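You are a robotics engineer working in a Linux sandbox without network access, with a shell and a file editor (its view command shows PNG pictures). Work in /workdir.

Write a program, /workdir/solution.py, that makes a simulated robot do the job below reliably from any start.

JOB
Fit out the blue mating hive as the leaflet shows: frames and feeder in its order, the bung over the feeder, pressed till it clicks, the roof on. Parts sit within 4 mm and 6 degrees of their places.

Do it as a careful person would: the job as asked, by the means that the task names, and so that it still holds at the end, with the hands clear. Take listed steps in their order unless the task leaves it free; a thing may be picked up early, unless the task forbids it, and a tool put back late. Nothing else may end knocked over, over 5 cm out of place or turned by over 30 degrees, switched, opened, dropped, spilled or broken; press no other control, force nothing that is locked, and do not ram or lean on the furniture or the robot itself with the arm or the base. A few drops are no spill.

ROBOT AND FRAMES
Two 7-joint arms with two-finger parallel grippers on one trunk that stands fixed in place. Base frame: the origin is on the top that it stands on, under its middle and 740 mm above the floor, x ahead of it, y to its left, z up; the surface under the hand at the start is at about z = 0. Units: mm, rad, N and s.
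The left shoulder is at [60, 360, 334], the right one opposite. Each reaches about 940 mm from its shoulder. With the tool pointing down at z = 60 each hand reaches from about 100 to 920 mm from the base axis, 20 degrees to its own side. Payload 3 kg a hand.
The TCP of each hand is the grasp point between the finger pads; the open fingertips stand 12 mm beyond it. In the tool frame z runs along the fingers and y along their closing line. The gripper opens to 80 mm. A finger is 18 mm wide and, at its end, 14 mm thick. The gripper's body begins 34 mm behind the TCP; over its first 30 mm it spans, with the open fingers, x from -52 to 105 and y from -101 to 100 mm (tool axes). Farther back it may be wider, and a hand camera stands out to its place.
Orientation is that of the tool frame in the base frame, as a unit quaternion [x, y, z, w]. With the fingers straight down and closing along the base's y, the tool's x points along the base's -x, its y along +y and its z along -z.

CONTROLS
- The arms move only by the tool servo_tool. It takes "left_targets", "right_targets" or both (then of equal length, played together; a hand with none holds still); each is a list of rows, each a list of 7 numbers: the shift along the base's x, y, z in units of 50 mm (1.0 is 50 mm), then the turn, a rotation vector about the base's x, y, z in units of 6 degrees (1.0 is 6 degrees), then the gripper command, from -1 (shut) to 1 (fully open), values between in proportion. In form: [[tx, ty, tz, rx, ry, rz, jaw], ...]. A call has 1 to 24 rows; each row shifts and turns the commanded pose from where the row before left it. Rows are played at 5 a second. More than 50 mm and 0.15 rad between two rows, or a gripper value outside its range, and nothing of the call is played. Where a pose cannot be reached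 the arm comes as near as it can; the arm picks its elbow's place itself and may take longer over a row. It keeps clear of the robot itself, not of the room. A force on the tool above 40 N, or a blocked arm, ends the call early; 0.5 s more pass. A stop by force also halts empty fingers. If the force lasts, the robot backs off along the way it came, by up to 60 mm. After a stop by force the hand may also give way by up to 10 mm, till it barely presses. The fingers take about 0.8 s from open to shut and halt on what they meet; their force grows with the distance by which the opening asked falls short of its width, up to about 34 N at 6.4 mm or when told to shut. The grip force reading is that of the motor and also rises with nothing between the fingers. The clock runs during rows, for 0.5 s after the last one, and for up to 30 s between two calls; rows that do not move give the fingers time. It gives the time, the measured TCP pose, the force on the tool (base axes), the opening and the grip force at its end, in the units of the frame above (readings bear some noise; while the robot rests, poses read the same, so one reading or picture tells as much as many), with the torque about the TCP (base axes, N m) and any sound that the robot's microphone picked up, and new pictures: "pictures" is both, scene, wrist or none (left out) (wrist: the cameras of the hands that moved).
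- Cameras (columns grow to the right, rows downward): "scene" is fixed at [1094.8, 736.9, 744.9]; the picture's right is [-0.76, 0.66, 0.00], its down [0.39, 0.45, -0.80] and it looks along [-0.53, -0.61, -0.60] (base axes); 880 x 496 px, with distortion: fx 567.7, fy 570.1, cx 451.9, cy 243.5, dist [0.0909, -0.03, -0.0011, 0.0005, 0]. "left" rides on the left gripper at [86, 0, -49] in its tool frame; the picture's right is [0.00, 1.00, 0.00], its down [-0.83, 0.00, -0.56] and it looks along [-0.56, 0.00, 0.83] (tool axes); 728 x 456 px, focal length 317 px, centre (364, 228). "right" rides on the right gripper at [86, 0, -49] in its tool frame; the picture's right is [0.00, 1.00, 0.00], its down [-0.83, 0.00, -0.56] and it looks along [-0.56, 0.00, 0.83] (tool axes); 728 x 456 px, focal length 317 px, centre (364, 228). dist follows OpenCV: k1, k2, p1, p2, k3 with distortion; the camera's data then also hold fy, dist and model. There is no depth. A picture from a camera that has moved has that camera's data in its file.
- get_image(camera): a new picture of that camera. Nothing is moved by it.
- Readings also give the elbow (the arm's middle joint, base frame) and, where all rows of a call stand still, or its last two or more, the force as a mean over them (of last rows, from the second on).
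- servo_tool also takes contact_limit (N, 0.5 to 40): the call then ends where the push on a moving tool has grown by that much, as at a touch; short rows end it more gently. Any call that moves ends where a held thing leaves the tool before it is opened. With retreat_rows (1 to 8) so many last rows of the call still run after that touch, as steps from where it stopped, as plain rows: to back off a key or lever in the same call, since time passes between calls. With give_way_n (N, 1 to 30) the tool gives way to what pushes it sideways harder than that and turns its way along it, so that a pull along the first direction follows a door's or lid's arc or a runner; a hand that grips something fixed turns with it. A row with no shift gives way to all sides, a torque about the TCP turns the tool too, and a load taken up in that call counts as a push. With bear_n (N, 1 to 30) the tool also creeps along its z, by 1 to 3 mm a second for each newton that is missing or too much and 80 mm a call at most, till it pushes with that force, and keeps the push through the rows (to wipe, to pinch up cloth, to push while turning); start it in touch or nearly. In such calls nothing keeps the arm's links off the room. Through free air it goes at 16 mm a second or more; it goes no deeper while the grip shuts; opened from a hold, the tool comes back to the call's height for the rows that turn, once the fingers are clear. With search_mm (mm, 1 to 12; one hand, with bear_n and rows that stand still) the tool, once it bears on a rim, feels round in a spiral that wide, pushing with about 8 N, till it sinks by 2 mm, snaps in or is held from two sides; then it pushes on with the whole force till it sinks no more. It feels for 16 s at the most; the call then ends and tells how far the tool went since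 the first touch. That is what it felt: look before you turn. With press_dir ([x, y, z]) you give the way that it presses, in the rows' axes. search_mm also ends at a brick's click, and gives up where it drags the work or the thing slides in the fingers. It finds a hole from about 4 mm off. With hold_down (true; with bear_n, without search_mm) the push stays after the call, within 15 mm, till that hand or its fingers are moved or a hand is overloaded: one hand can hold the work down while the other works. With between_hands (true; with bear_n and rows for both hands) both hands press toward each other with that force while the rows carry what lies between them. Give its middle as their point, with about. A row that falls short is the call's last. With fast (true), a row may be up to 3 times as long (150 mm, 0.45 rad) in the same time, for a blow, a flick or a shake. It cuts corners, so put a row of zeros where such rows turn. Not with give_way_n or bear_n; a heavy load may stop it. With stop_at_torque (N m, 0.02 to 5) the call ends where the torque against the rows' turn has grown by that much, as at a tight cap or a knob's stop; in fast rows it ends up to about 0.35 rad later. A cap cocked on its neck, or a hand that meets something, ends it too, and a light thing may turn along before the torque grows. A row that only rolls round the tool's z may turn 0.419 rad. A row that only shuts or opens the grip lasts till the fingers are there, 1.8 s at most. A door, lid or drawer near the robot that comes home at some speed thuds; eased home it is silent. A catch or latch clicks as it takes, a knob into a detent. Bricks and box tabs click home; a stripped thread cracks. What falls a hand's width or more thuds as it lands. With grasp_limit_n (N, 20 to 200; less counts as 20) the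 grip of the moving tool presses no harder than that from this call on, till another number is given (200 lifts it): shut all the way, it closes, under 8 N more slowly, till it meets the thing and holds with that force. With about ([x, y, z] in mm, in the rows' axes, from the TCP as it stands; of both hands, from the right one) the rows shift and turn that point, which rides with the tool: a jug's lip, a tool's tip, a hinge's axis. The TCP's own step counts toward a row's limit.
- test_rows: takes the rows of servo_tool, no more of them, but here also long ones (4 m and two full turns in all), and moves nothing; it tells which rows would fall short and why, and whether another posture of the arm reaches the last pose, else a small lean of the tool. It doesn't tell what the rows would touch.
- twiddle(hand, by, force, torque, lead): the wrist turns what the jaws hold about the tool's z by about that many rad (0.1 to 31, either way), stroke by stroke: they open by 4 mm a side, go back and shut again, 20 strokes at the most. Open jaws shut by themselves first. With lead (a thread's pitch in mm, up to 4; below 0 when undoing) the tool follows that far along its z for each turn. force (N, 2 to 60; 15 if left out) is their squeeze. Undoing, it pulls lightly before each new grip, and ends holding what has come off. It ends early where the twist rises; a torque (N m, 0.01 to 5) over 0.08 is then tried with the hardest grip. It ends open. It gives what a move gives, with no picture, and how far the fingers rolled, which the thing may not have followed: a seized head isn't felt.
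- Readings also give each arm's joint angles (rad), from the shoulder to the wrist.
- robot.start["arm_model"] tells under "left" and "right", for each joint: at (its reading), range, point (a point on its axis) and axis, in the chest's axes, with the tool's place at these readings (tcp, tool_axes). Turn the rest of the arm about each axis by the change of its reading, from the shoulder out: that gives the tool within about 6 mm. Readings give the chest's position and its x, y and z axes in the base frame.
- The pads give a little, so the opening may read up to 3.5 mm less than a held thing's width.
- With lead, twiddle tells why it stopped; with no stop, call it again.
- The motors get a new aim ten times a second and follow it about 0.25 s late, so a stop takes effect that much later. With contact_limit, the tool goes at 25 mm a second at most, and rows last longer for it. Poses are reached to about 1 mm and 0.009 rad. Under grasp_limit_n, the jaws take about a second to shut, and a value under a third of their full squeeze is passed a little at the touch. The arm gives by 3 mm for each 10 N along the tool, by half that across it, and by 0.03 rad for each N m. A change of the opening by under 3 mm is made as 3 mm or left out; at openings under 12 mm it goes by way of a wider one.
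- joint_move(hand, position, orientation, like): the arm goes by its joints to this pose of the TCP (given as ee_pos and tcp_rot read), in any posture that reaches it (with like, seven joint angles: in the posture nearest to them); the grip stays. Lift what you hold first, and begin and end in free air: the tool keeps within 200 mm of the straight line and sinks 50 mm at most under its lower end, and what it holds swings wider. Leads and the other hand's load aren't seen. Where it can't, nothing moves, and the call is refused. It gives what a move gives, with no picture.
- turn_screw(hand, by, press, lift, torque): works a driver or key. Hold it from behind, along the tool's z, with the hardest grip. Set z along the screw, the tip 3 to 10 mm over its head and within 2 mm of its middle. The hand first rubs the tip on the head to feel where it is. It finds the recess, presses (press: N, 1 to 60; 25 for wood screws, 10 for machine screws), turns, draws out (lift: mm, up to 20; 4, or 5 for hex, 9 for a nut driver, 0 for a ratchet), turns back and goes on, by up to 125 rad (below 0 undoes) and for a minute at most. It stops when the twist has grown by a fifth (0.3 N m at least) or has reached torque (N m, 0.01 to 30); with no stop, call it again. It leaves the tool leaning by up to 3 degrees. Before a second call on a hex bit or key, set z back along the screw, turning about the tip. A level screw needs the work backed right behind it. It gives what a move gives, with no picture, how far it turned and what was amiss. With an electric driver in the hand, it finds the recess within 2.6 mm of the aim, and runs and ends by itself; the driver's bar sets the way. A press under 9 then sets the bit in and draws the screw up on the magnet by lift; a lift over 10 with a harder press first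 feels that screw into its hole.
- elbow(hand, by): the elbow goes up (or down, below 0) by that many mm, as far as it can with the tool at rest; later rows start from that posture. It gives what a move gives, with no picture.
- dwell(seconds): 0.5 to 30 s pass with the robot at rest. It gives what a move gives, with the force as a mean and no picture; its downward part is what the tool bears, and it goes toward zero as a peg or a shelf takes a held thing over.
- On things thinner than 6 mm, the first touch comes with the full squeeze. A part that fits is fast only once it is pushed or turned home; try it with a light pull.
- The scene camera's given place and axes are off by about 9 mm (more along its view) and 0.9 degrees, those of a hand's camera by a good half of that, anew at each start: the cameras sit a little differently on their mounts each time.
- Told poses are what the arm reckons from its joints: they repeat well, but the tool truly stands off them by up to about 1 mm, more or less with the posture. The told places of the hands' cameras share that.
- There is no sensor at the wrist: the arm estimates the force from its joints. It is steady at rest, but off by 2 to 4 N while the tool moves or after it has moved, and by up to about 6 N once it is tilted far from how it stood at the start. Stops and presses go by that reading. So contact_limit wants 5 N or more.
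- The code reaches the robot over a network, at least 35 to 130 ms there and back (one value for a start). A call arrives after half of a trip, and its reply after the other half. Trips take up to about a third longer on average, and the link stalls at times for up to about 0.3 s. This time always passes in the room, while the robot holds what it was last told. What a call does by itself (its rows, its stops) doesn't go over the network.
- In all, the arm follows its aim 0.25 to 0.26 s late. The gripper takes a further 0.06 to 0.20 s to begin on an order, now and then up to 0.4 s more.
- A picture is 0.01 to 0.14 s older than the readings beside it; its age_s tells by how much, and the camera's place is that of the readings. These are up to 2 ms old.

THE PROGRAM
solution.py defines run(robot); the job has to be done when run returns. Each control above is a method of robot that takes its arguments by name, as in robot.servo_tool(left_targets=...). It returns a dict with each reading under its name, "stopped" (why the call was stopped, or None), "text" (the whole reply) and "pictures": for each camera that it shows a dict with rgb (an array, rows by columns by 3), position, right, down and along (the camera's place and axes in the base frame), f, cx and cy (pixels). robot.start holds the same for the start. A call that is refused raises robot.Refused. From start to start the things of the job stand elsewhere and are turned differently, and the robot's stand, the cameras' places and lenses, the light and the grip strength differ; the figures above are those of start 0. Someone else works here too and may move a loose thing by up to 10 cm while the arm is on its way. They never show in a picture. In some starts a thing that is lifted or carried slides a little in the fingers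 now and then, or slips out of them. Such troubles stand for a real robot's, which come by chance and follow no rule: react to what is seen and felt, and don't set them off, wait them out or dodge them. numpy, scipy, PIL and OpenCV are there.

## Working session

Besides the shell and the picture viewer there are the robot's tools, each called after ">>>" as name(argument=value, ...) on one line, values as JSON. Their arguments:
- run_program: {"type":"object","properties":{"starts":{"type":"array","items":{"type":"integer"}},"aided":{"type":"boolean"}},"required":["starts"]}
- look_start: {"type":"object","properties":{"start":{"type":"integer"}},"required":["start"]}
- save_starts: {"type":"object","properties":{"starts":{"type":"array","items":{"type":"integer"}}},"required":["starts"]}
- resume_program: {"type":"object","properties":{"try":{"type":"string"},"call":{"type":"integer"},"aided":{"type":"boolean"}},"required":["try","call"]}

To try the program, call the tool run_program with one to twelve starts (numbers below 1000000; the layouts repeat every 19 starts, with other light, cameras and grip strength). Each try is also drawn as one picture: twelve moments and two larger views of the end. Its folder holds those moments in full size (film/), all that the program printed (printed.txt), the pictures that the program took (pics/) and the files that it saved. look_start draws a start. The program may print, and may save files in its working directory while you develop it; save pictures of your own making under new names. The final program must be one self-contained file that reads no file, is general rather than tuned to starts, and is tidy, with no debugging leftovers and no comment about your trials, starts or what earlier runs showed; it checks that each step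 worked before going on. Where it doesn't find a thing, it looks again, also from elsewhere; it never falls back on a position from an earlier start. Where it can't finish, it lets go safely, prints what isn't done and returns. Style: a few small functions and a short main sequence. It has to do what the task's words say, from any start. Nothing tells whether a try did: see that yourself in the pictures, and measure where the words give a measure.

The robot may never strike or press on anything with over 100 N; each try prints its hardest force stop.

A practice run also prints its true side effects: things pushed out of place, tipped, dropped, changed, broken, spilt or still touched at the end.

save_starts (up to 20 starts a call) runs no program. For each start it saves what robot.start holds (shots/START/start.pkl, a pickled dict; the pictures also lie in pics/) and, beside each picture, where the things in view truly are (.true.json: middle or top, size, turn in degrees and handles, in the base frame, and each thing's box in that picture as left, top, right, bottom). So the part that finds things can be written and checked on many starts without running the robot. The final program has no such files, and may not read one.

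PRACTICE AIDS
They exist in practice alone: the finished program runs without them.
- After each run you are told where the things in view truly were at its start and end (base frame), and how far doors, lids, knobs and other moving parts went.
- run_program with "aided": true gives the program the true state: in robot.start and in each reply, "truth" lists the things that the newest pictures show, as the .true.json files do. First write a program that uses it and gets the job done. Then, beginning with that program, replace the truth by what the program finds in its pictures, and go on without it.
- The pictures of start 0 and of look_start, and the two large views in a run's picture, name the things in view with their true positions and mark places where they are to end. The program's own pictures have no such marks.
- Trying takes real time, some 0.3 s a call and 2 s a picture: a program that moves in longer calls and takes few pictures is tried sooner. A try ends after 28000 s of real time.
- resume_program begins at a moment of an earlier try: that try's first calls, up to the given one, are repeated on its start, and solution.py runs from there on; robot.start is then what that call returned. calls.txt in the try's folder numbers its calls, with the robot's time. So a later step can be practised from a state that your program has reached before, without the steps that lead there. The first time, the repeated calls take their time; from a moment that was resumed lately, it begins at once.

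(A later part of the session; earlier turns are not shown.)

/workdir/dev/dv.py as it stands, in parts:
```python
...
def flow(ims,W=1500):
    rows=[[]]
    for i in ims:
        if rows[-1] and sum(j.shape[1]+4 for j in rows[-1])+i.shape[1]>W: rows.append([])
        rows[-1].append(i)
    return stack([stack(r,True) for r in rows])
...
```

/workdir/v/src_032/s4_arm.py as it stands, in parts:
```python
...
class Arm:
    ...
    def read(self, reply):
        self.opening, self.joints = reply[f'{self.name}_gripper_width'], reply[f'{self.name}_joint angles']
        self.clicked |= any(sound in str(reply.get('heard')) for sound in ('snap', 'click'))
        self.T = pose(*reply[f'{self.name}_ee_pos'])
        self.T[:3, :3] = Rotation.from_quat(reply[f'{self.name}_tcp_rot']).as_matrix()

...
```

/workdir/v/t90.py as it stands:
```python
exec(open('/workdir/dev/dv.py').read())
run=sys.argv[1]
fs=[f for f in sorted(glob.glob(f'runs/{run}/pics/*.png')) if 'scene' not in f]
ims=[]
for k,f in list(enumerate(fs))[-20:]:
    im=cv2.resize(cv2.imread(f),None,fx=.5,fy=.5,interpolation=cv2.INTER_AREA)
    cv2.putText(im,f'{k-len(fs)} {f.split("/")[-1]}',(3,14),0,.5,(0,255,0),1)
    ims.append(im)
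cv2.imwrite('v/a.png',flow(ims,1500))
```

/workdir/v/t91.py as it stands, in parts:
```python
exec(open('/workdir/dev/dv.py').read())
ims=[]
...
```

View /workdir/v/a.png

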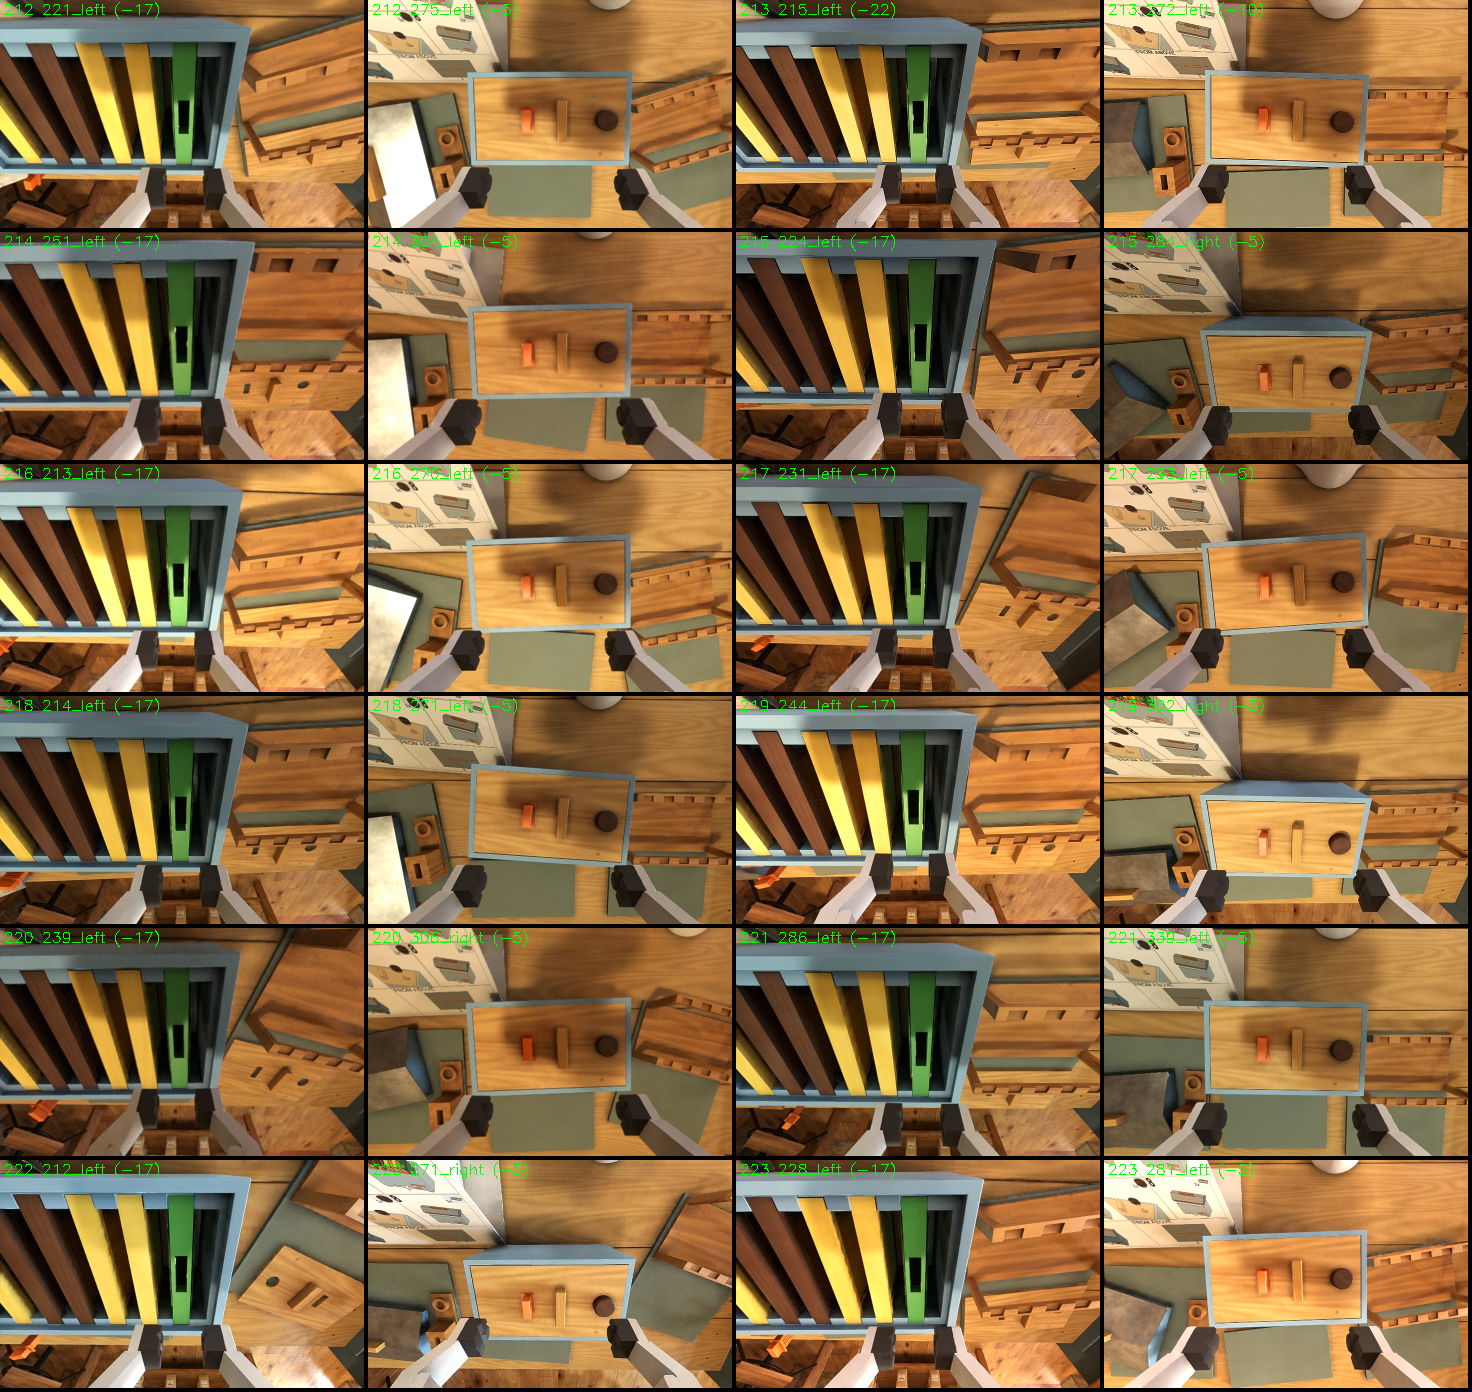

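>>> run_program(starts=[224,225,226,227,228,229,230,231,232,233,234,240])

```text
start 224: the program ran to its end; ended at 551 s after 280 calls; force stops 0; side effects: none; picture: runs/033_start224/film.png
truly, at the start (base frame, mm): hive body middle [320.0, 279.0, 79.0], turned -18.0 degrees; floor slide middle [588.0, 171.0, 21.0], turned -1.0 degrees; entrance block middle [675.0, 328.0, 19.0], turned 7.0 degrees; yellow wax frame middle [387.0, 541.0, 69.0], turned 94.0 degrees; brown comb frame middle [393.0, 461.0, 69.0], turned 94.0 degrees; brown comb frame middle [382.0, 621.0, 69.0], turned 94.0 degrees; yellow wax frame middle [379.0, 661.0, 69.0], turned 94.0 degrees; yellow wax frame middle [390.0, 501.0, 69.0], turned 94.0 degrees; frame feeder middle [384.0, 581.0, 69.0], turned 94.0 degrees; crown board middle [544.0, 636.0, 24.0], turned 94.0 degrees; queen cage middle [651.0, -33.0, 46.0], turned 175.0 degrees; hive roof middle [525.0, -257.0, 49.0], turned -61.0 degrees; cork bung middle [499.0, -45.0, 32.0], turned 87.0 degrees; right hive board middle [476.0, 568.0, 54.0], turned 94.0 degrees; left hive board middle [533.0, -155.0, 33.0], turned 87.0 degrees; front hive board middle [588.0, 217.0, 5.0], turned 89.0 degrees
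truly, at the end (base frame, mm): hive body middle [394.0, 260.0, 79.0], turned 91.0 degrees; floor slide middle [421.0, 259.0, 31.0], turned 91.0 degrees; entrance block middle [467.0, 330.0, 54.0], turned 91.0 degrees; yellow wax frame middle [385.0, 314.0, 103.0], turned 91.0 degrees; frame feeder middle [384.0, 350.0, 103.0], turned 91.0 degrees; crown board middle [385.0, 260.0, 164.0], turned 91.0 degrees; queen cage middle [386.0, 224.0, 142.0], turned 90.0 degrees; hive roof middle [385.0, 260.0, 184.0], turned -89.0 degrees; cork bung middle [384.0, 350.0, 162.0], turned 61.0 degrees; right hive board middle [476.0, 568.0, 54.0], turned 94.0 degrees

start 225: the program ran to its end; ended at 560 s after 278 calls; force stops 0; side effects: none; picture: runs/033_start225/film.png
truly, at the start (base frame, mm): hive body middle [397.0, -12.0, 79.0], turned 93.0 degrees; floor slide middle [593.0, -41.0, 21.0], turned -4.0 degrees; entrance block middle [609.0, 102.0, 20.0], turned 86.0 degrees; yellow wax frame middle [393.0, 323.0, 69.0], turned 97.0 degrees; brown comb frame middle [403.0, 243.0, 69.0], turned 97.0 degrees; brown comb frame middle [383.0, 402.0, 69.0], turned 97.0 degrees; yellow wax frame middle [378.0, 442.0, 69.0], turned 97.0 degrees; yellow wax frame middle [398.0, 283.0, 69.0], turned 97.0 degrees; frame feeder middle [388.0, 362.0, 69.0], turned 97.0 degrees; crown board middle [591.0, 372.0, 24.0], turned 89.0 degrees; queen cage middle [583.0, -245.0, 50.0], turned 84.0 degrees; hive roof middle [517.0, -391.0, 49.0], turned 174.0 degrees; cork bung middle [493.0, -235.0, 32.0], turned 84.0 degrees; front hive board middle [596.0, 5.0, 5.0], turned 86.0 degrees; right hive board middle [479.0, 354.0, 54.0], turned 97.0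 degrees
truly, at the end (base frame, mm): hive body middle [395.0, -12.0, 79.0], turned 94.0 degrees; floor slide middle [422.0, -10.0, 31.0], turned 94.0 degrees; entrance block middle [465.0, 62.0, 54.0], turned 94.0 degrees; yellow wax frame middle [382.0, 41.0, 103.0], turned 93.0 degrees; frame feeder middle [380.0, 77.0, 103.0], turned 94.0 degrees; crown board middle [385.0, -13.0, 164.0], turned 94.0 degrees; queen cage middle [387.0, -49.0, 142.0], turned 93.0 degrees; hive roof middle [385.0, -12.0, 184.0], turned -86.0 degrees; cork bung middle [380.0, 77.0, 162.0], turned 66.0 degrees; stone dish middle [420.0, 750.0, 146.0], turned 166.0 degrees; new carrot seed tin middle [230.0, 730.0, 141.0], turned 106.0 degrees; new spinach seed tin middle [230.0, 782.0, 141.0], turned 88.0 degrees

start 226: the program ran to its end; ended at 680 s after 292 calls; force stops 0; side effects: none; picture: runs/033_start226/film.png
truly, at the start (base frame, mm): hive body middle [393.0, -20.0, 79.0], turned 93.0 degrees; floor slide middle [614.0, -55.0, 21.0], turned 2.0 degrees; entrance block middle [614.0, 89.0, 20.0], turned 92.0 degrees; yellow wax frame middle [399.0, 355.0, 69.0], turned 84.0 degrees; brown comb frame middle [391.0, 276.0, 69.0], turned 84.0 degrees; brown comb frame middle [407.0, 435.0, 69.0], turned 84.0 degrees; yellow wax frame middle [411.0, 475.0, 69.0], turned 84.0 degrees; yellow wax frame middle [395.0, 316.0, 69.0], turned 84.0 degrees; frame feeder middle [403.0, 395.0, 69.0], turned 84.0 degrees; crown board middle [603.0, 400.0, 24.0], turned 78.0 degrees; queen cage middle [641.0, -244.0, 46.0], turned -159.0 degrees; hive roof middle [521.0, -411.0, 49.0], turned -179.0 degrees; cork bung middle [477.0, -260.0, 32.0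], turned 91.0 degrees; front hive board middle [612.0, -9.0, 5.0], turned 92.0 degrees; right hive board middle [490.0, 366.0, 54.0], turned 84.0 degrees; stone dish middle [420.0, 750.0, 146.0], turned 166.0 degrees
truly, at the end (base frame, mm): hive body middle [391.0, -20.0, 79.0], turned 94.0 degrees; floor slide middle [418.0, -18.0, 31.0], turned 94.0 degrees; entrance block middle [460.0, 55.0, 54.0], turned 94.0 degrees; brown comb frame middle [386.0, -75.0, 103.0], turned 94.0 degrees; frame feeder middle [376.0, 69.0, 103.0], turned 94.0 degrees; crown board middle [382.0, -21.0, 164.0], turned 94.0 degrees; queen cage middle [502.0, -143.0, 36.0], turned -119.0 degrees; hive roof middle [521.0, -411.0, 49.0], turned -179.0 degrees; cork bung middle [477.0, -260.0, 32.0], turned 91.0 degrees; stone dish middle [420.0, 750.0, 146.0], turned 166.0 degrees; new carrot seed tin middle [230.0, 730.0, 141.0], turned 106.0 degrees; new spinach seed tin middle [230.0, 782.0, 141.0], turned 88.0 degrees
Trying again, as the yellow frame slipped out.
Trying again, as the queen cage slipped out.
Trying again, as the queen cage cannot be taken.
Trying again, as the queen cage cannot be taken.
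Trying again, as the queen cage cannot be taken.
Stopped, as the queen cage cannot be taken. Not fitted: queen cage, bung, roof

start 227: the program ran to its end; ended at 614 s after 305 calls; force stops 0; side effects: none; picture: runs/033_start227/film.png
truly, at the start (base frame, mm): hive body middle [331.0, 277.0, 79.0], turned 169.0 degrees; floor slide middle [616.0, 138.0, 21.0], turned -83.0 degrees; entrance block middle [556.0, 279.0, 20.0], turned -107.0 degrees; yellow wax frame middle [413.0, 535.0, 69.0], turned 101.0 degrees; brown comb frame middle [429.0, 456.0, 69.0], turned 101.0 degrees; brown comb frame middle [397.0, 613.0, 69.0], turned 101.0 degrees; yellow wax frame middle [389.0, 652.0, 69.0], turned 101.0 degrees; yellow wax frame middle [421.0, 496.0, 69.0], turned 101.0 degrees; frame feeder middle [405.0, 574.0, 69.0], turned 101.0 degrees; crown board middle [585.0, 590.0, 24.0], turned 101.0 degrees; queen cage middle [549.0, -37.0, 50.0], turned 92.0 degrees; hive roof middle [564.0, -202.0, 49.0], turned 176.0 degrees; cork bung middle [459.0, -40.0, 32.0], turned 92.0 degrees; left hive board middle [504.0, -147.0, 33.0], turned 92.0 degrees; front hive board middle [593.0, 178.0, 5.0], turned 91.0 degrees; right hive board middle [497.0, 572.0, 54.0], turned 101.0 degrees
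truly, at the end (base frame, mm): hive body middle [398.0, 254.0, 79.0], turned 91.0 degrees; floor slide middle [425.0, 254.0, 31.0], turned 91.0 degrees; entrance block middle [472.0, 325.0, 54.0], turned 91.0 degrees; hive roof middle [389.0, 253.0, 184.0], turned 91.0 degrees; right hive board middle [497.0, 572.0, 54.0], turned 101.0 degrees
Trying again, as the hive body slipped out.
Trying again, as the yellow frame slipped out.

start 228: the program ran to its end; ended at 533 s after 275 calls; force stops 0; side effects: none; picture: runs/033_start228/film.png
truly, at the start (base frame, mm): hive body middle [410.0, -4.0, 79.0], turned 90.0 degrees; floor slide middle [612.0, -42.0, 21.0], turned -97.0 degrees; entrance block middle [620.0, 115.0, 20.0], turned 1.0 degrees; yellow wax frame middle [431.0, 294.0, 69.0], turned 98.0 degrees; brown comb frame middle [441.0, 215.0, 69.0], turned 98.0 degrees; brown comb frame middle [420.0, 374.0, 69.0], turned 98.0 degrees; yellow wax frame middle [414.0, 413.0, 69.0], turned 98.0 degrees; yellow wax frame middle [436.0, 255.0, 69.0], turned 98.0 degrees; frame feeder middle [425.0, 334.0, 69.0], turned 98.0 degrees; crown board middle [601.0, 441.0, 24.0], turned 90.0 degrees; queen cage middle [628.0, -197.0, 46.0], turned -175.0 degrees; hive roof middle [536.0, -438.0, 49.0], turned -76.0 degrees; cork bung middle [488.0, -191.0, 32.0], turned 90.0 degrees; front hive board middle [600.0, 2.0, 5.0], turned 90.0 degrees; right hive board middle [517.0, 326.0, 54.0], turned 98.0 degrees; left hive board middle [529.0, -299.0, 33.0], turned 90.0 degrees
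truly, at the end (base frame, mm): hive body middle [410.0, -4.0, 79.0], turned 91.0 degrees; floor slide middle [437.0, -4.0, 31.0], turned 91.0 degrees; entrance block middle [483.0, 67.0, 54.0], turned 91.0 degrees; frame feeder middle [399.0, 86.0, 103.0], turned 91.0 degrees; crown board middle [401.0, -3.0, 164.0], turned 91.0 degrees; queen cage middle [401.0, -39.0, 142.0], turned -89.0 degrees; hive roof middle [400.0, -3.0, 184.0], turned -89.0 degrees; cork bung middle [400.0, 87.0, 162.0], turned 122.0 degrees; stone dish middle [420.0, 750.0, 146.0], turned 166.0 degrees; new carrot seed tin middle [230.0, 730.0, 141.0], turned 106.0 degrees; new spinach seed tin middle [230.0, 782.0, 141.0], turned 88.0 degrees

start 229: the program ran to its end; ended at 535 s after 268 calls; force stops 0; side effects: none; picture: runs/033_start229/film.png
truly, at the start (base frame, mm): hive body middle [392.0, 190.0, 79.0], turned 92.0 degrees; floor slide middle [591.0, 166.0, 21.0], turned -6.0 degrees; entrance block middle [610.0, 308.0, 20.0], turned 84.0 degrees; yellow wax frame middle [389.0, 513.0, 69.0], turned 87.0 degrees; brown comb frame middle [385.0, 433.0, 69.0], turned 87.0 degrees; brown comb frame middle [393.0, 593.0, 69.0], turned 87.0 degrees; yellow wax frame middle [395.0, 633.0, 69.0], turned 87.0 degrees; yellow wax frame middle [387.0, 473.0, 69.0], turned 87.0 degrees; frame feeder middle [391.0, 553.0, 69.0], turned 87.0 degrees; crown board middle [570.0, 524.0, 24.0], turned 87.0 degrees; queen cage middle [632.0, -1.0, 46.0], turned -128.0 degrees; hive roof middle [571.0, -252.0, 49.0], turned 139.0 degrees; cork bung middle [473.0, -29.0, 32.0], turned 96.0 degrees; front hive board middle [595.0, 211.0, 5.0], turned 84.0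 degrees; left hive board middle [524.0, -132.0, 33.0], turned 96.0 degrees; right hive board middle [480.0, 529.0, 54.0], turned 87.0 degrees
truly, at the end (base frame, mm): hive body middle [390.0, 190.0, 79.0], turned 93.0 degrees; floor slide middle [417.0, 191.0, 31.0], turned 93.0 degrees; entrance block middle [462.0, 263.0, 54.0], turned 93.0 degrees; yellow wax frame middle [379.0, 243.0, 103.0], turned 93.0 degrees; frame feeder middle [378.0, 279.0, 103.0], turned 93.0 degrees; crown board middle [382.0, 190.0, 164.0], turned 93.0 degrees; queen cage middle [383.0, 154.0, 142.0], turned -88.0 degrees; hive roof middle [381.0, 190.0, 184.0], turned 93.0 degrees; cork bung middle [378.0, 280.0, 162.0], turned 68.0 degrees; right hive board middle [480.0, 528.0, 54.0], turned 87.0 degrees
Trying again, as something is in the way of the crown board.

start 230: the program ran to its end; ended at 497 s after 255 calls; force stops 0; side effects: none; picture: runs/033_start230/film.png
truly, at the start (base frame, mm): hive body middle [416.0, -93.0, 79.0], turned 90.0 degrees; floor slide middle [612.0, -145.0, 21.0], turned 2.0 degrees; entrance block middle [612.0, -1.0, 20.0], turned 92.0 degrees; yellow wax frame middle [394.0, 207.0, 69.0], turned 92.0 degrees; brown comb frame middle [397.0, 127.0, 69.0], turned 92.0 degrees; brown comb frame middle [392.0, 287.0, 69.0], turned 92.0 degrees; yellow wax frame middle [391.0, 327.0, 69.0], turned 92.0 degrees; yellow wax frame middle [395.0, 167.0, 69.0], turned 92.0 degrees; frame feeder middle [393.0, 247.0, 69.0], turned 92.0 degrees; crown board middle [602.0, 291.0, 24.0], turned 98.0 degrees; queen cage middle [649.0, -331.0, 46.0], turned 85.0 degrees; hive roof middle [494.0, -543.0, 49.0],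 turned 94.0 degrees; cork bung middle [486.0, -342.0, 32.0], turned 96.0 degrees; right hive board middle [484.0, 230.0, 54.0], turned 92.0 degrees; front hive board middle [611.0, -99.0, 5.0], turned 92.0 degrees
truly, at the end (base frame, mm): hive body middle [414.0, -93.0, 79.0], turned 90.0 degrees; floor slide middle [441.0, -94.0, 31.0], turned 90.0 degrees; entrance block middle [488.0, -23.0, 54.0], turned 90.0 degrees; brown comb frame middle [405.0, -147.0, 103.0], turned 90.0 degrees; frame feeder middle [405.0, -3.0, 103.0], turned 90.0 degrees; crown board middle [405.0, -93.0, 164.0], turned 90.0 degrees; hive roof middle [405.0, -92.0, 184.0], turned 90.0 degrees; stone dish middle [420.0, 650.0, 146.0], turned 166.0 degrees; new carrot seed tin middle [230.0, 630.0, 141.0], turned 106.0 degrees; new spinach seed tin middle [230.0, 682.0, 141.0], turned 88.0 degrees; new squash seed tin middle [230.0, 734.0, 141.0], turned 85.0 degrees

start 231: the program ran to its end; ended at 482 s after 248 calls; force stops 0; side effects: none; picture: runs/033_start231/film.png
truly, at the start (base frame, mm): hive body middle [401.0, 215.0, 79.0], turned 90.0 degrees; floor slide middle [598.0, 139.0, 21.0], turned -175.0 degrees; entrance block middle [602.0, 287.0, 20.0], turned 90.0 degrees; yellow wax frame middle [404.0, 503.0, 69.0], turned 108.0 degrees; brown comb frame middle [429.0, 427.0, 69.0], turned 108.0 degrees; brown comb frame middle [379.0, 579.0, 69.0], turned 108.0 degrees; yellow wax frame middle [367.0, 617.0, 69.0], turned 108.0 degrees; yellow wax frame middle [417.0, 465.0, 69.0], turned 108.0 degrees; frame feeder middle [392.0, 541.0, 69.0], turned 108.0 degrees; crown board middle [569.0, 578.0, 24.0], turned 108.0 degrees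; queen cage middle [621.0, -26.0, 46.0], turned 69.0 degrees; hive roof middle [527.0, -187.0, 49.0], turned -169.0 degrees; cork bung middle [458.0, -45.0, 32.0], turned 101.0 degrees; right hive board middle [484.0, 550.0, 54.0], turned 108.0 degrees; front hive board middle [597.0, 189.0, 5.0], turned 90.0 degrees; left hive board middle [519.0, -144.0, 33.0], turned 101.0 degrees
truly, at the end (base frame, mm): hive body middle [399.0, 216.0, 79.0], turned 91.0 degrees; floor slide middle [426.0, 216.0, 31.0], turned 91.0 degrees; entrance block middle [473.0, 287.0, 54.0], turned 91.0 degrees; hive roof middle [391.0, 215.0, 184.0], turned -89.0 degrees; right hive board middle [484.0, 550.0, 54.0], turned 108.0 degrees

start 232: the program ran to its end; ended at 523 s after 270 calls; force stops 0; side effects: none; picture: runs/033_start232/film.png
truly, at the start (base frame, mm): hive body middle [383.0, 235.0, 79.0], turned 88.0 degrees; floor slide middle [639.0, 157.0, 21.0], turned 107.0 degrees; entrance block middle [605.0, 312.0, 20.0], turned 92.0 degrees; yellow wax frame middle [391.0, 501.0, 69.0], turned 91.0 degrees; brown comb frame middle [392.0, 421.0, 69.0], turned 91.0 degrees; brown comb frame middle [389.0, 581.0, 69.0], turned 91.0 degrees; yellow wax frame middle [389.0, 621.0, 69.0], turned 91.0 degrees; yellow wax frame middle [391.0, 461.0, 69.0], turned 91.0 degrees; frame feeder middle [390.0, 541.0, 69.0], turned 91.0 degrees; crown board middle [546.0, 569.0, 24.0], turned -87.0 degrees; queen cage middle [598.0, -153.0, 46.0], turned -56.0 degrees; hive roof middle [444.0, -260.0, 49.0], turned 94.0 degrees; cork bung middle [439.0, -51.0, 32.0], turned 94.0 degrees; right hive board middle [480.0, 522.0, 54.0], turned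 91.0 degrees; left hive board middle [486.0, -156.0, 33.0], turned 94.0 degrees; front hive board middle [604.0, 214.0, 5.0], turned 92.0 degrees
truly, at the end (base frame, mm): hive body middle [381.0, 236.0, 79.0], turned 89.0 degrees; floor slide middle [408.0, 236.0, 31.0], turned 89.0 degrees; entrance block middle [457.0, 305.0, 54.0], turned 89.0 degrees; hive roof middle [372.0, 235.0, 184.0], turned 89.0 degrees; right hive board middle [480.0, 523.0, 54.0], turned 91.0 degrees
Trying again, as the brown frame slipped out.
Trying again, as the crown board slipped out.

start 233: the program ran to its end; ended at 600 s after 305 calls; force stops 0; side effects: none; picture: runs/033_start233/film.png
truly, at the start (base frame, mm): hive body middle [307.0, 277.0, 79.0], turned 179.0 degrees; floor slide middle [580.0, 168.0, 21.0], turned -10.0 degrees; entrance block middle [647.0, 302.0, 20.0], turned -157.0 degrees; yellow wax frame middle [401.0, 504.0, 69.0], turned 90.0 degrees; brown comb frame middle [400.0, 424.0, 69.0], turned 90.0 degrees; brown comb frame middle [401.0, 584.0, 69.0], turned 90.0 degrees; yellow wax frame middle [402.0, 624.0, 69.0], turned 90.0 degrees; yellow wax frame middle [401.0, 464.0, 69.0], turned 90.0 degrees; frame feeder middle [401.0, 544.0, 69.0], turned 90.0 degrees; crown board middle [603.0, 520.0, 24.0], turned 96.0 degrees; queen cage middle [568.0, -49.0, 50.0], turned 93.0 degrees; hive roof middle [526.0, -203.0, 49.0], turned -177.0 degrees; cork bung middle [478.0, -54.0, 32.0], turned 93.0 degrees; right hive board middle [491.0, 523.0, 54.0], turned 90.0 degrees; left hive board middle [523.0, -159.0, 33.0], turned 93.0 degrees; hive leaflet middle [221.0, -90.0, 133.0], turned 82.0 degrees
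truly, at the end (base frame, mm): hive body middle [404.0, 244.0, 79.0], turned 90.0 degrees; floor slide middle [431.0, 244.0, 31.0], turned 90.0 degrees; entrance block middle [478.0, 315.0, 54.0], turned 90.0 degrees; hive roof middle [394.0, 244.0, 184.0], turned -90.0 degrees; right hive board middle [491.0, 523.0, 54.0], turned 90.0 degrees
Trying again, as the floor slide slipped out.
Trying again, as the feeder slipped out.

start 234: the program ran to its end; ended at 494 s after 260 calls; force stops 1, the hardest at 40 N; side effects: none; picture: runs/033_start234/film.png
truly, at the start (base frame, mm): hive body middle [412.0, 247.0, 79.0], turned 88.0 degrees; floor slide middle [608.0, 133.0, 21.0], turned 2.0 degrees; entrance block middle [629.0, 294.0, 20.0], turned -12.0 degrees; yellow wax frame middle [398.0, 549.0, 69.0], turned 95.0 degrees; brown comb frame middle [405.0, 469.0, 69.0], turned 95.0 degrees; brown comb frame middle [391.0, 629.0, 69.0], turned 95.0 degrees; yellow wax frame middle [387.0, 669.0, 69.0], turned 95.0 degrees; yellow wax frame middle [401.0, 509.0, 69.0], turned 95.0 degrees; frame feeder middle [394.0, 589.0, 69.0], turned 95.0 degrees; crown board middle [575.0, 585.0, 24.0], turned 95.0 degrees; queen cage middle [579.0, -30.0, 50.0], turned 95.0 degrees; hive roof middle [596.0, -260.0, 49.0], turned 128.0 degrees; cork bung middle [489.0, -37.0, 32.0], turned 95.0 degrees; right hive board middle [486.0, 577.0, 54.0], turned 95.0 degrees; front hive board middle [606.0, 179.0, 5.0], turned 92.0 degrees; hive leaflet middle [219.0, -68.0, 133.0], turned 88.0 degrees
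truly, at the end (base frame, mm): hive body middle [410.0, 247.0, 79.0], turned 89.0 degrees; floor slide middle [437.0, 247.0, 31.0], turned 89.0 degrees; entrance block middle [485.0, 317.0, 54.0], turned 89.0 degrees; yellow wax frame middle [401.0, 302.0, 103.0], turned 89.0 degrees; frame feeder middle [403.0, 338.0, 103.0], turned 89.0 degrees; crown board middle [401.0, 248.0, 164.0], turned 89.0 degrees; queen cage middle [401.0, 212.0, 142.0], turned 89.0 degrees; hive roof middle [400.0, 248.0, 184.0], turned 89.0 degrees; cork bung middle [403.0, 338.0, 162.0], turned 63.0 degrees; right hive board middle [486.0, 577.0, 54.0], turned 95.0 degrees

start 240: the program ran to its end; ended at 480 s after 256 calls; force stops 0; side effects: none; picture: runs/033_start240/film.png
truly, at the start (base frame, mm): hive body middle [404.0, 231.0, 79.0], turned 89.0 degrees; floor slide middle [600.0, 156.0, 21.0], turned 0.0 degrees; entrance block middle [605.0, 300.0, 20.0], turned 90.0 degrees; yellow wax frame middle [444.0, 504.0, 69.0], turned 90.0 degrees; brown comb frame middle [444.0, 424.0, 69.0], turned 90.0 degrees; brown comb frame middle [444.0, 584.0, 69.0], turned 90.0 degrees; yellow wax frame middle [444.0, 624.0, 69.0], turned 90.0 degrees; yellow wax frame middle [444.0, 464.0, 69.0], turned 90.0 degrees; frame feeder middle [444.0, 544.0, 69.0], turned 90.0 degrees; crown board middle [624.0, 523.0, 24.0], turned 90.0 degrees; queen cage middle [662.0, 17.0, 46.0], turned -134.0 degrees; hive roof middle [567.0, -197.0, 49.0], turned 94.0 degrees; cork bung middle [496.0, -2.0, 32.0], turned 88.0 degrees; right hive board middle [534.0, 524.0, 54.0], turned 90.0 degrees; front hive board middle [600.0, 202.0, 5.0], turned 90.0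 degrees; left hive board middle [532.0, -111.0, 33.0], turned 88.0 degrees
truly, at the end (base frame, mm): hive body middle [403.0, 232.0, 79.0], turned 89.0 degrees; floor slide middle [430.0, 231.0, 31.0], turned 89.0 degrees; entrance block middle [479.0, 301.0, 54.0], turned 89.0 degrees; hive roof middle [395.0, 232.0, 184.0], turned 89.0 degrees; right hive board middle [534.0, 524.0, 54.0], turned 90.0 degrees
```

```bash
cd /workdir; export OMP_NUM_THREADS=1; cat > v/t92.py <<'E'
exec(open('/workdir/dev/dv.py').read())
run,a,b=sys.argv[1],int(sys.argv[2]),int(sys.argv[3])
fs=[f for f in sorted(glob.glob(f'runs/{run}/pics/*.png')) if 'scene' not in f and a<=int(f.split('/')[-1][:3])<=b]
ims=[]
for k,f in enumerate(fs):
    im=cv2.resize(cv2.imread(f),None,fx=.5,fy=.5,interpolation=cv2.INTER_AREA)
    cv2.putText(im,f'{f.split("/")[-1]}',(3,14),0,.5,(0,255,0),1)
    ims.append(im)
cv2.imwrite('v/a.png',flow(ims,1500))
E
python3 v/t92.py 032_start221 178 262
```

```text
(no output)
```

View /workdir/v/a.png

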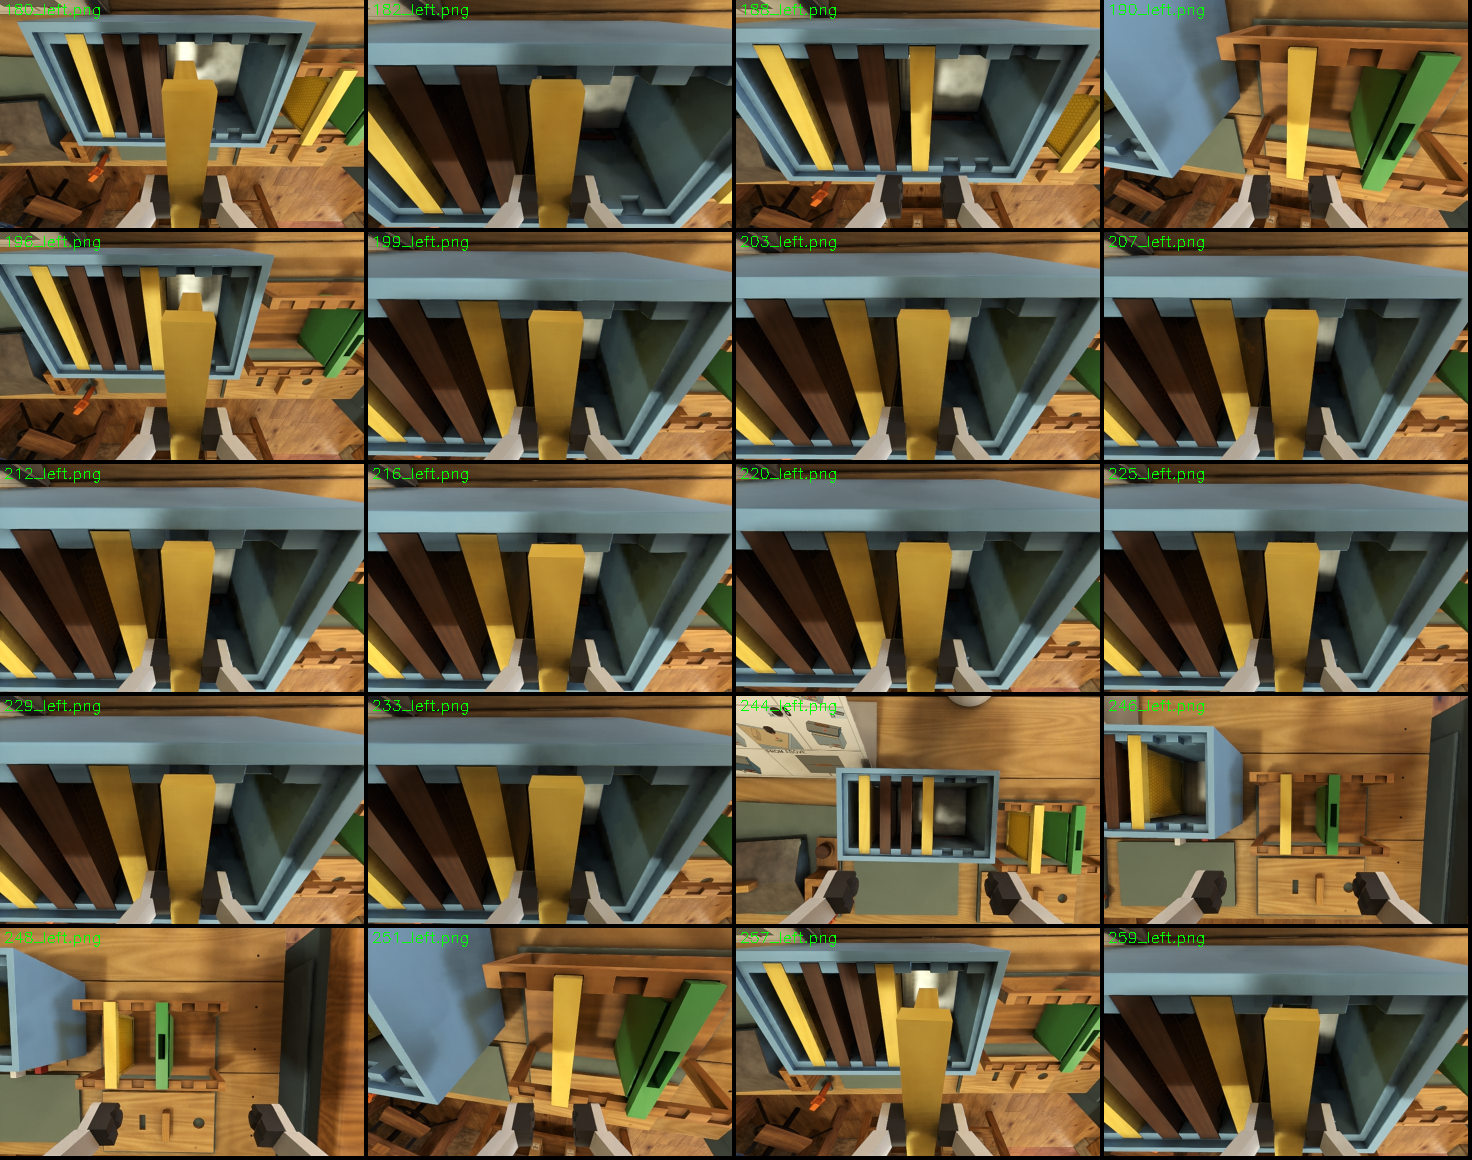

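View /workdir/runs/033_start226/film.png

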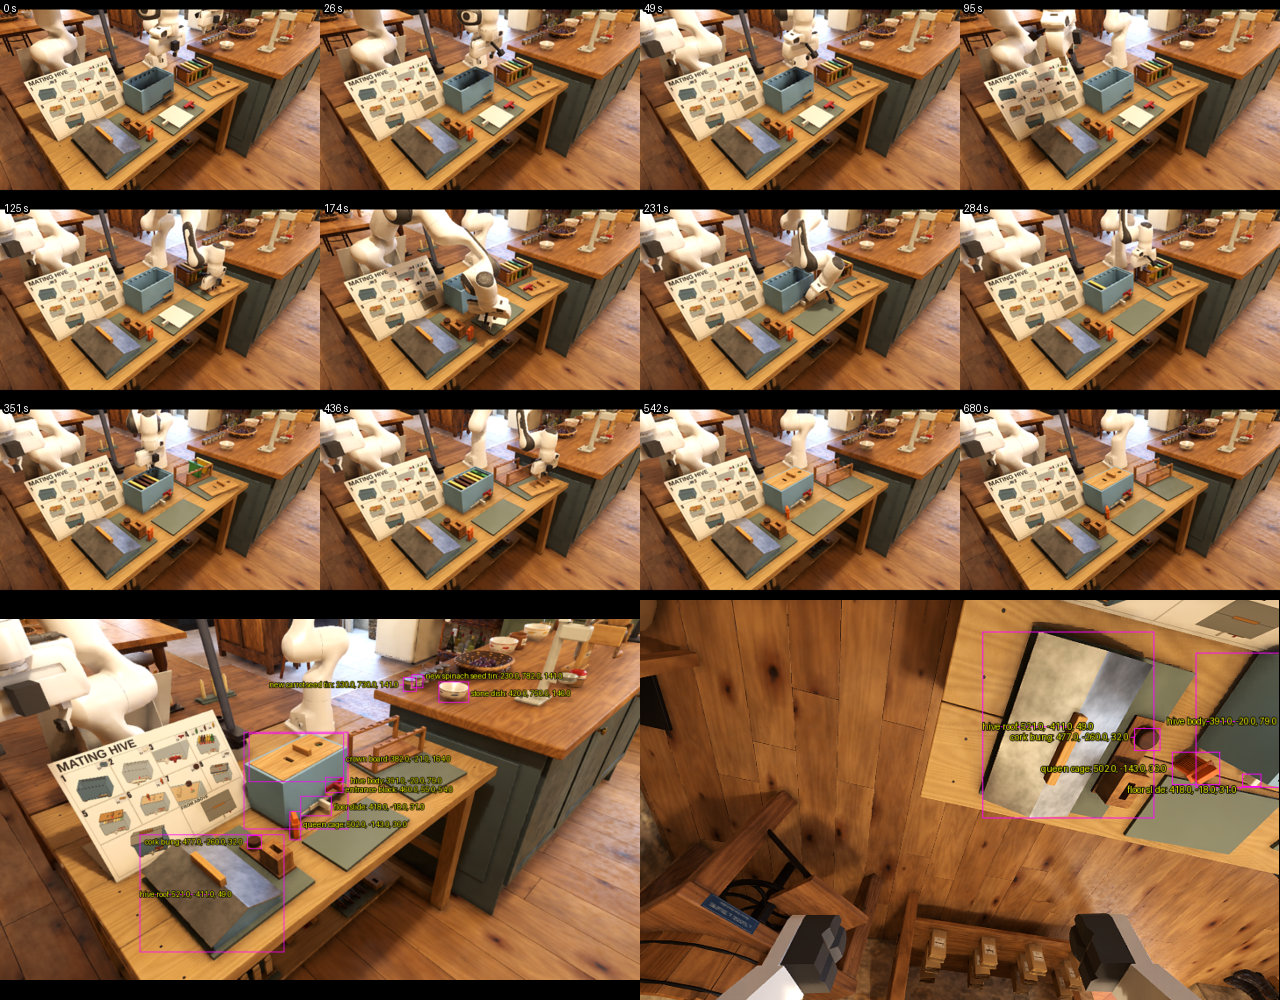

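```bash
cd /workdir; export OMP_NUM_THREADS=1; python3 v/t90.py 033_start226; tail -45 runs/033_start226/calls.txt | tr '\n' ';'
```

```text
248 520.0 s get_image;249 536.4 s servo_tool;250 539.1 s servo_tool;251 542.0 s servo_tool;252 542.9 s joint_move;253 546.2 s servo_tool;254 546.3 s get_image;255 549.9 s servo_tool;256 552.6 s servo_tool;257 555.4 s servo_tool;258 556.2 s joint_move;259 559.1 s servo_tool;260 559.2 s get_image;261 566.2 s servo_tool;262 566.3 s get_image;263 582.6 s servo_tool;264 585.3 s servo_tool;265 588.1 s servo_tool;266 588.9 s joint_move;267 592.3 s servo_tool;268 592.4 s get_image;269 596.0 s servo_tool;270 598.7 s servo_tool;271 601.4 s servo_tool;272 602.2 s joint_move;273 605.1 s servo_tool;274 605.2 s get_image;275 612.9 s servo_tool;276 613.0 s get_image;277 630.7 s servo_tool;278 633.6 s servo_tool;279 636.3 s servo_tool;280 637.2 s joint_move;281 640.5 s servo_tool;282 640.6 s get_image;283 644.2 s servo_tool;284 646.9 s servo_tool;285 649.6 s servo_tool;286 650.5 s joint_move;287 653.4 s servo_tool;288 653.5 s get_image;289 661.2 s servo_tool;290 661.3 s get_image;291 677.1 s servo_tool;292 679.8 s servo_tool;
```

View /workdir/v/a.png

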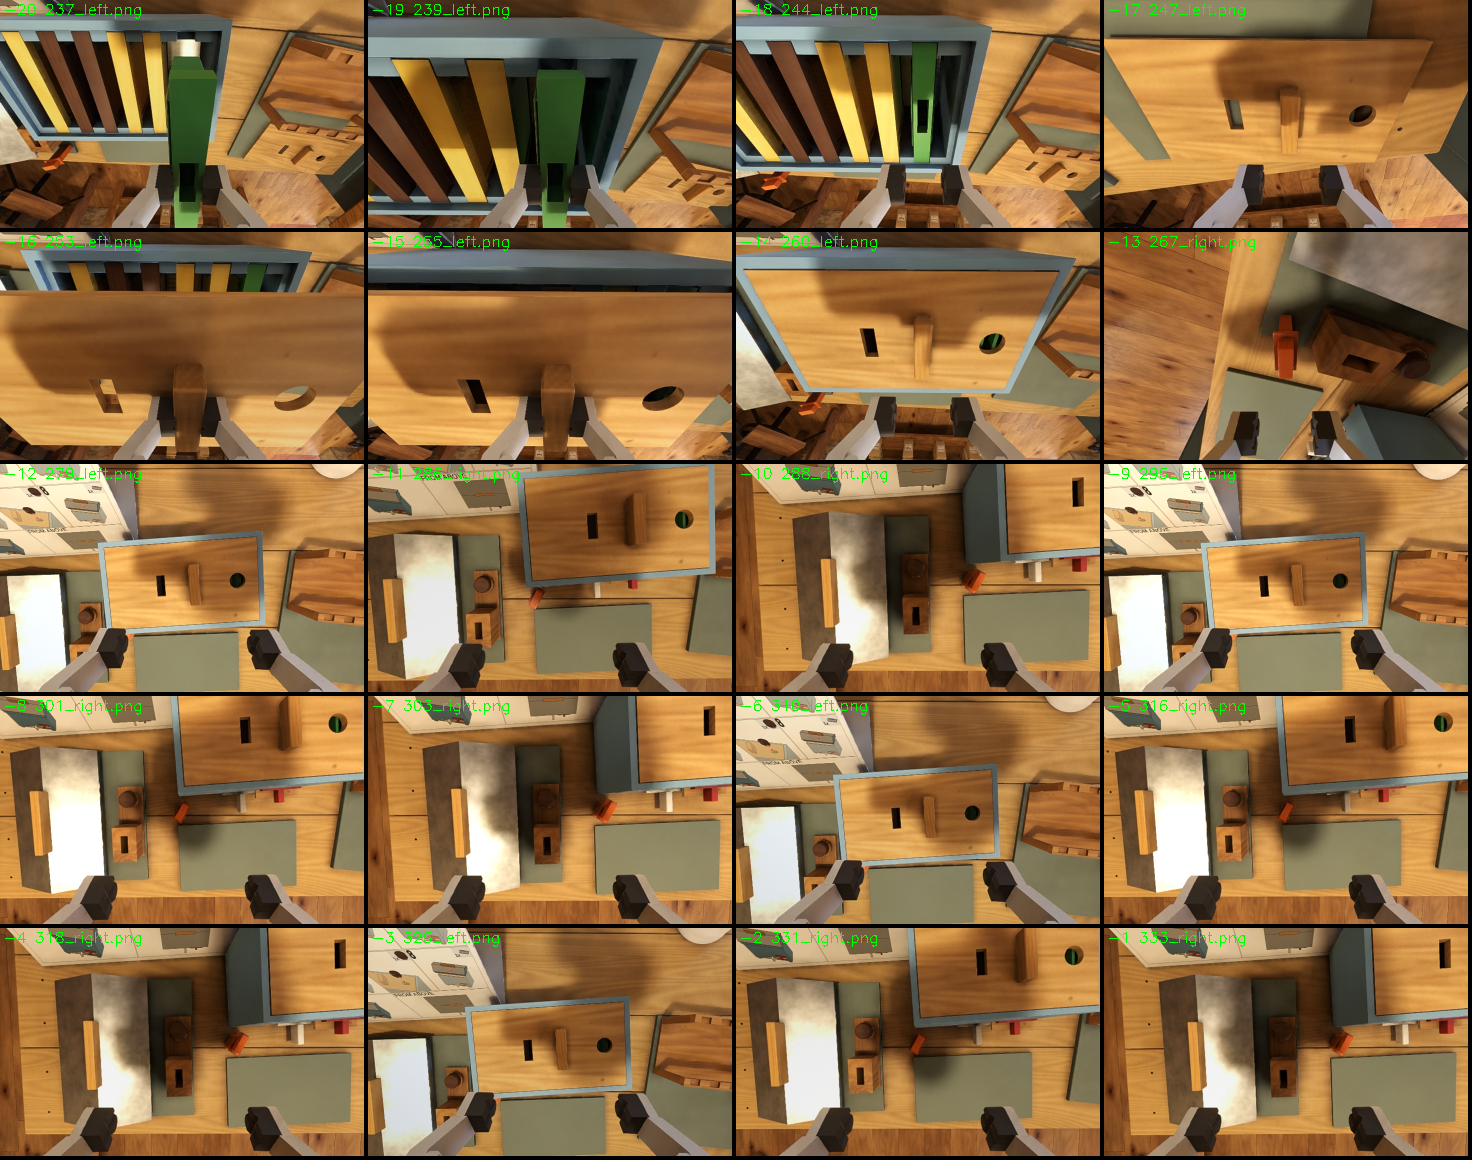

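```bash
cd /workdir; cat dev/ed.py; cat dev/build.py; ls v/*.py | tail -20; grep -l "plan(" v/t*.py | tail; nproc
```

```text
class Ed:
    def __init__(s,p): s.p='/workdir/'+p; s.s=open(s.p).read()
    def rep(s,a,b):
        assert s.s.count(a)==1,(s.s.count(a),a); s.s=s.s.replace(a,b); return s.save()
    def between(s,a,b,new):
        i=s.s.index(a); j=s.s.index(b,i) if b else len(s.s); s.s=s.s[:i]+new+s.s[j:]; return s.save()
    def save(s): open(s.p,'w').write(s.s); return s
G,P,S,A,J=[Ed('src/'+f) for f in ('s1_geom.py','s2_parts.py','s3_see.py','s4_arm.py','s5_job.py')]
# python3 dev/build.py [final | only=<layout>:<i,j,..>;... | state=<file>]
import sys,glob,base64,pickle
src=''.join(open(f).read() for f in sorted(glob.glob('/workdir/src/s[1-9]*.py')))
if 'final' not in sys.argv:
    cfg=''
    for a in sys.argv[1:]:
        k,v=a.split('=',1)
        if k=='only':
            for item in v.split(';'):
                l,ids=item.split(':'); key=0 if l=='*' else round(pickle.load(open(f'/workdir/shots/{l}/start.pkl','rb'))['left_ee_pos'][1])
                cfg+=f"DEV['ONLY'][{key}]={[int(i) for i in ids.split(',') if i]}\n"
        if k=='drop': cfg+=f"DEV['DROP']=[{v}]\n"
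        if k in('cycles','rows'): cfg+=f"DEV['{k.upper()}']={v}\n"
        if k=='test': cfg+=f"DEV['TEST']={open(v).read()!r}\n"
        if k=='seed': cfg+=f"DEV['SEED']={v}\n"
        if k=='repeat': cfg+=f"DEV['REPEAT'],DEV['ERR']={v}\n"
        if k=='state': cfg+=f"DEV['STATE']={base64.b64encode(open(v,'rb').read())!r}\n"
    src+=open('/workdir/dev/hook.py').read().replace('#DEVCONFIG\n',cfg)
open('/workdir/solution.py','w').write(src); compile(src,'s','exec'); print(len(src.splitlines()),'lines')
v/t82.py
v/t83.py
v/t84.py
v/t85.py
v/t86.py
v/t87.py
v/t88.py
v/t89.py
v/t9.py
v/t90.py
v/t91.py
v/t92.py
v/t93.py
v/t94.py
v/t95.py
v/t96.py
v/t97.py
v/t98.py
v/t99.py
v/tab.py
v/t21.py
v/t60.py
v/t85.py
2
```

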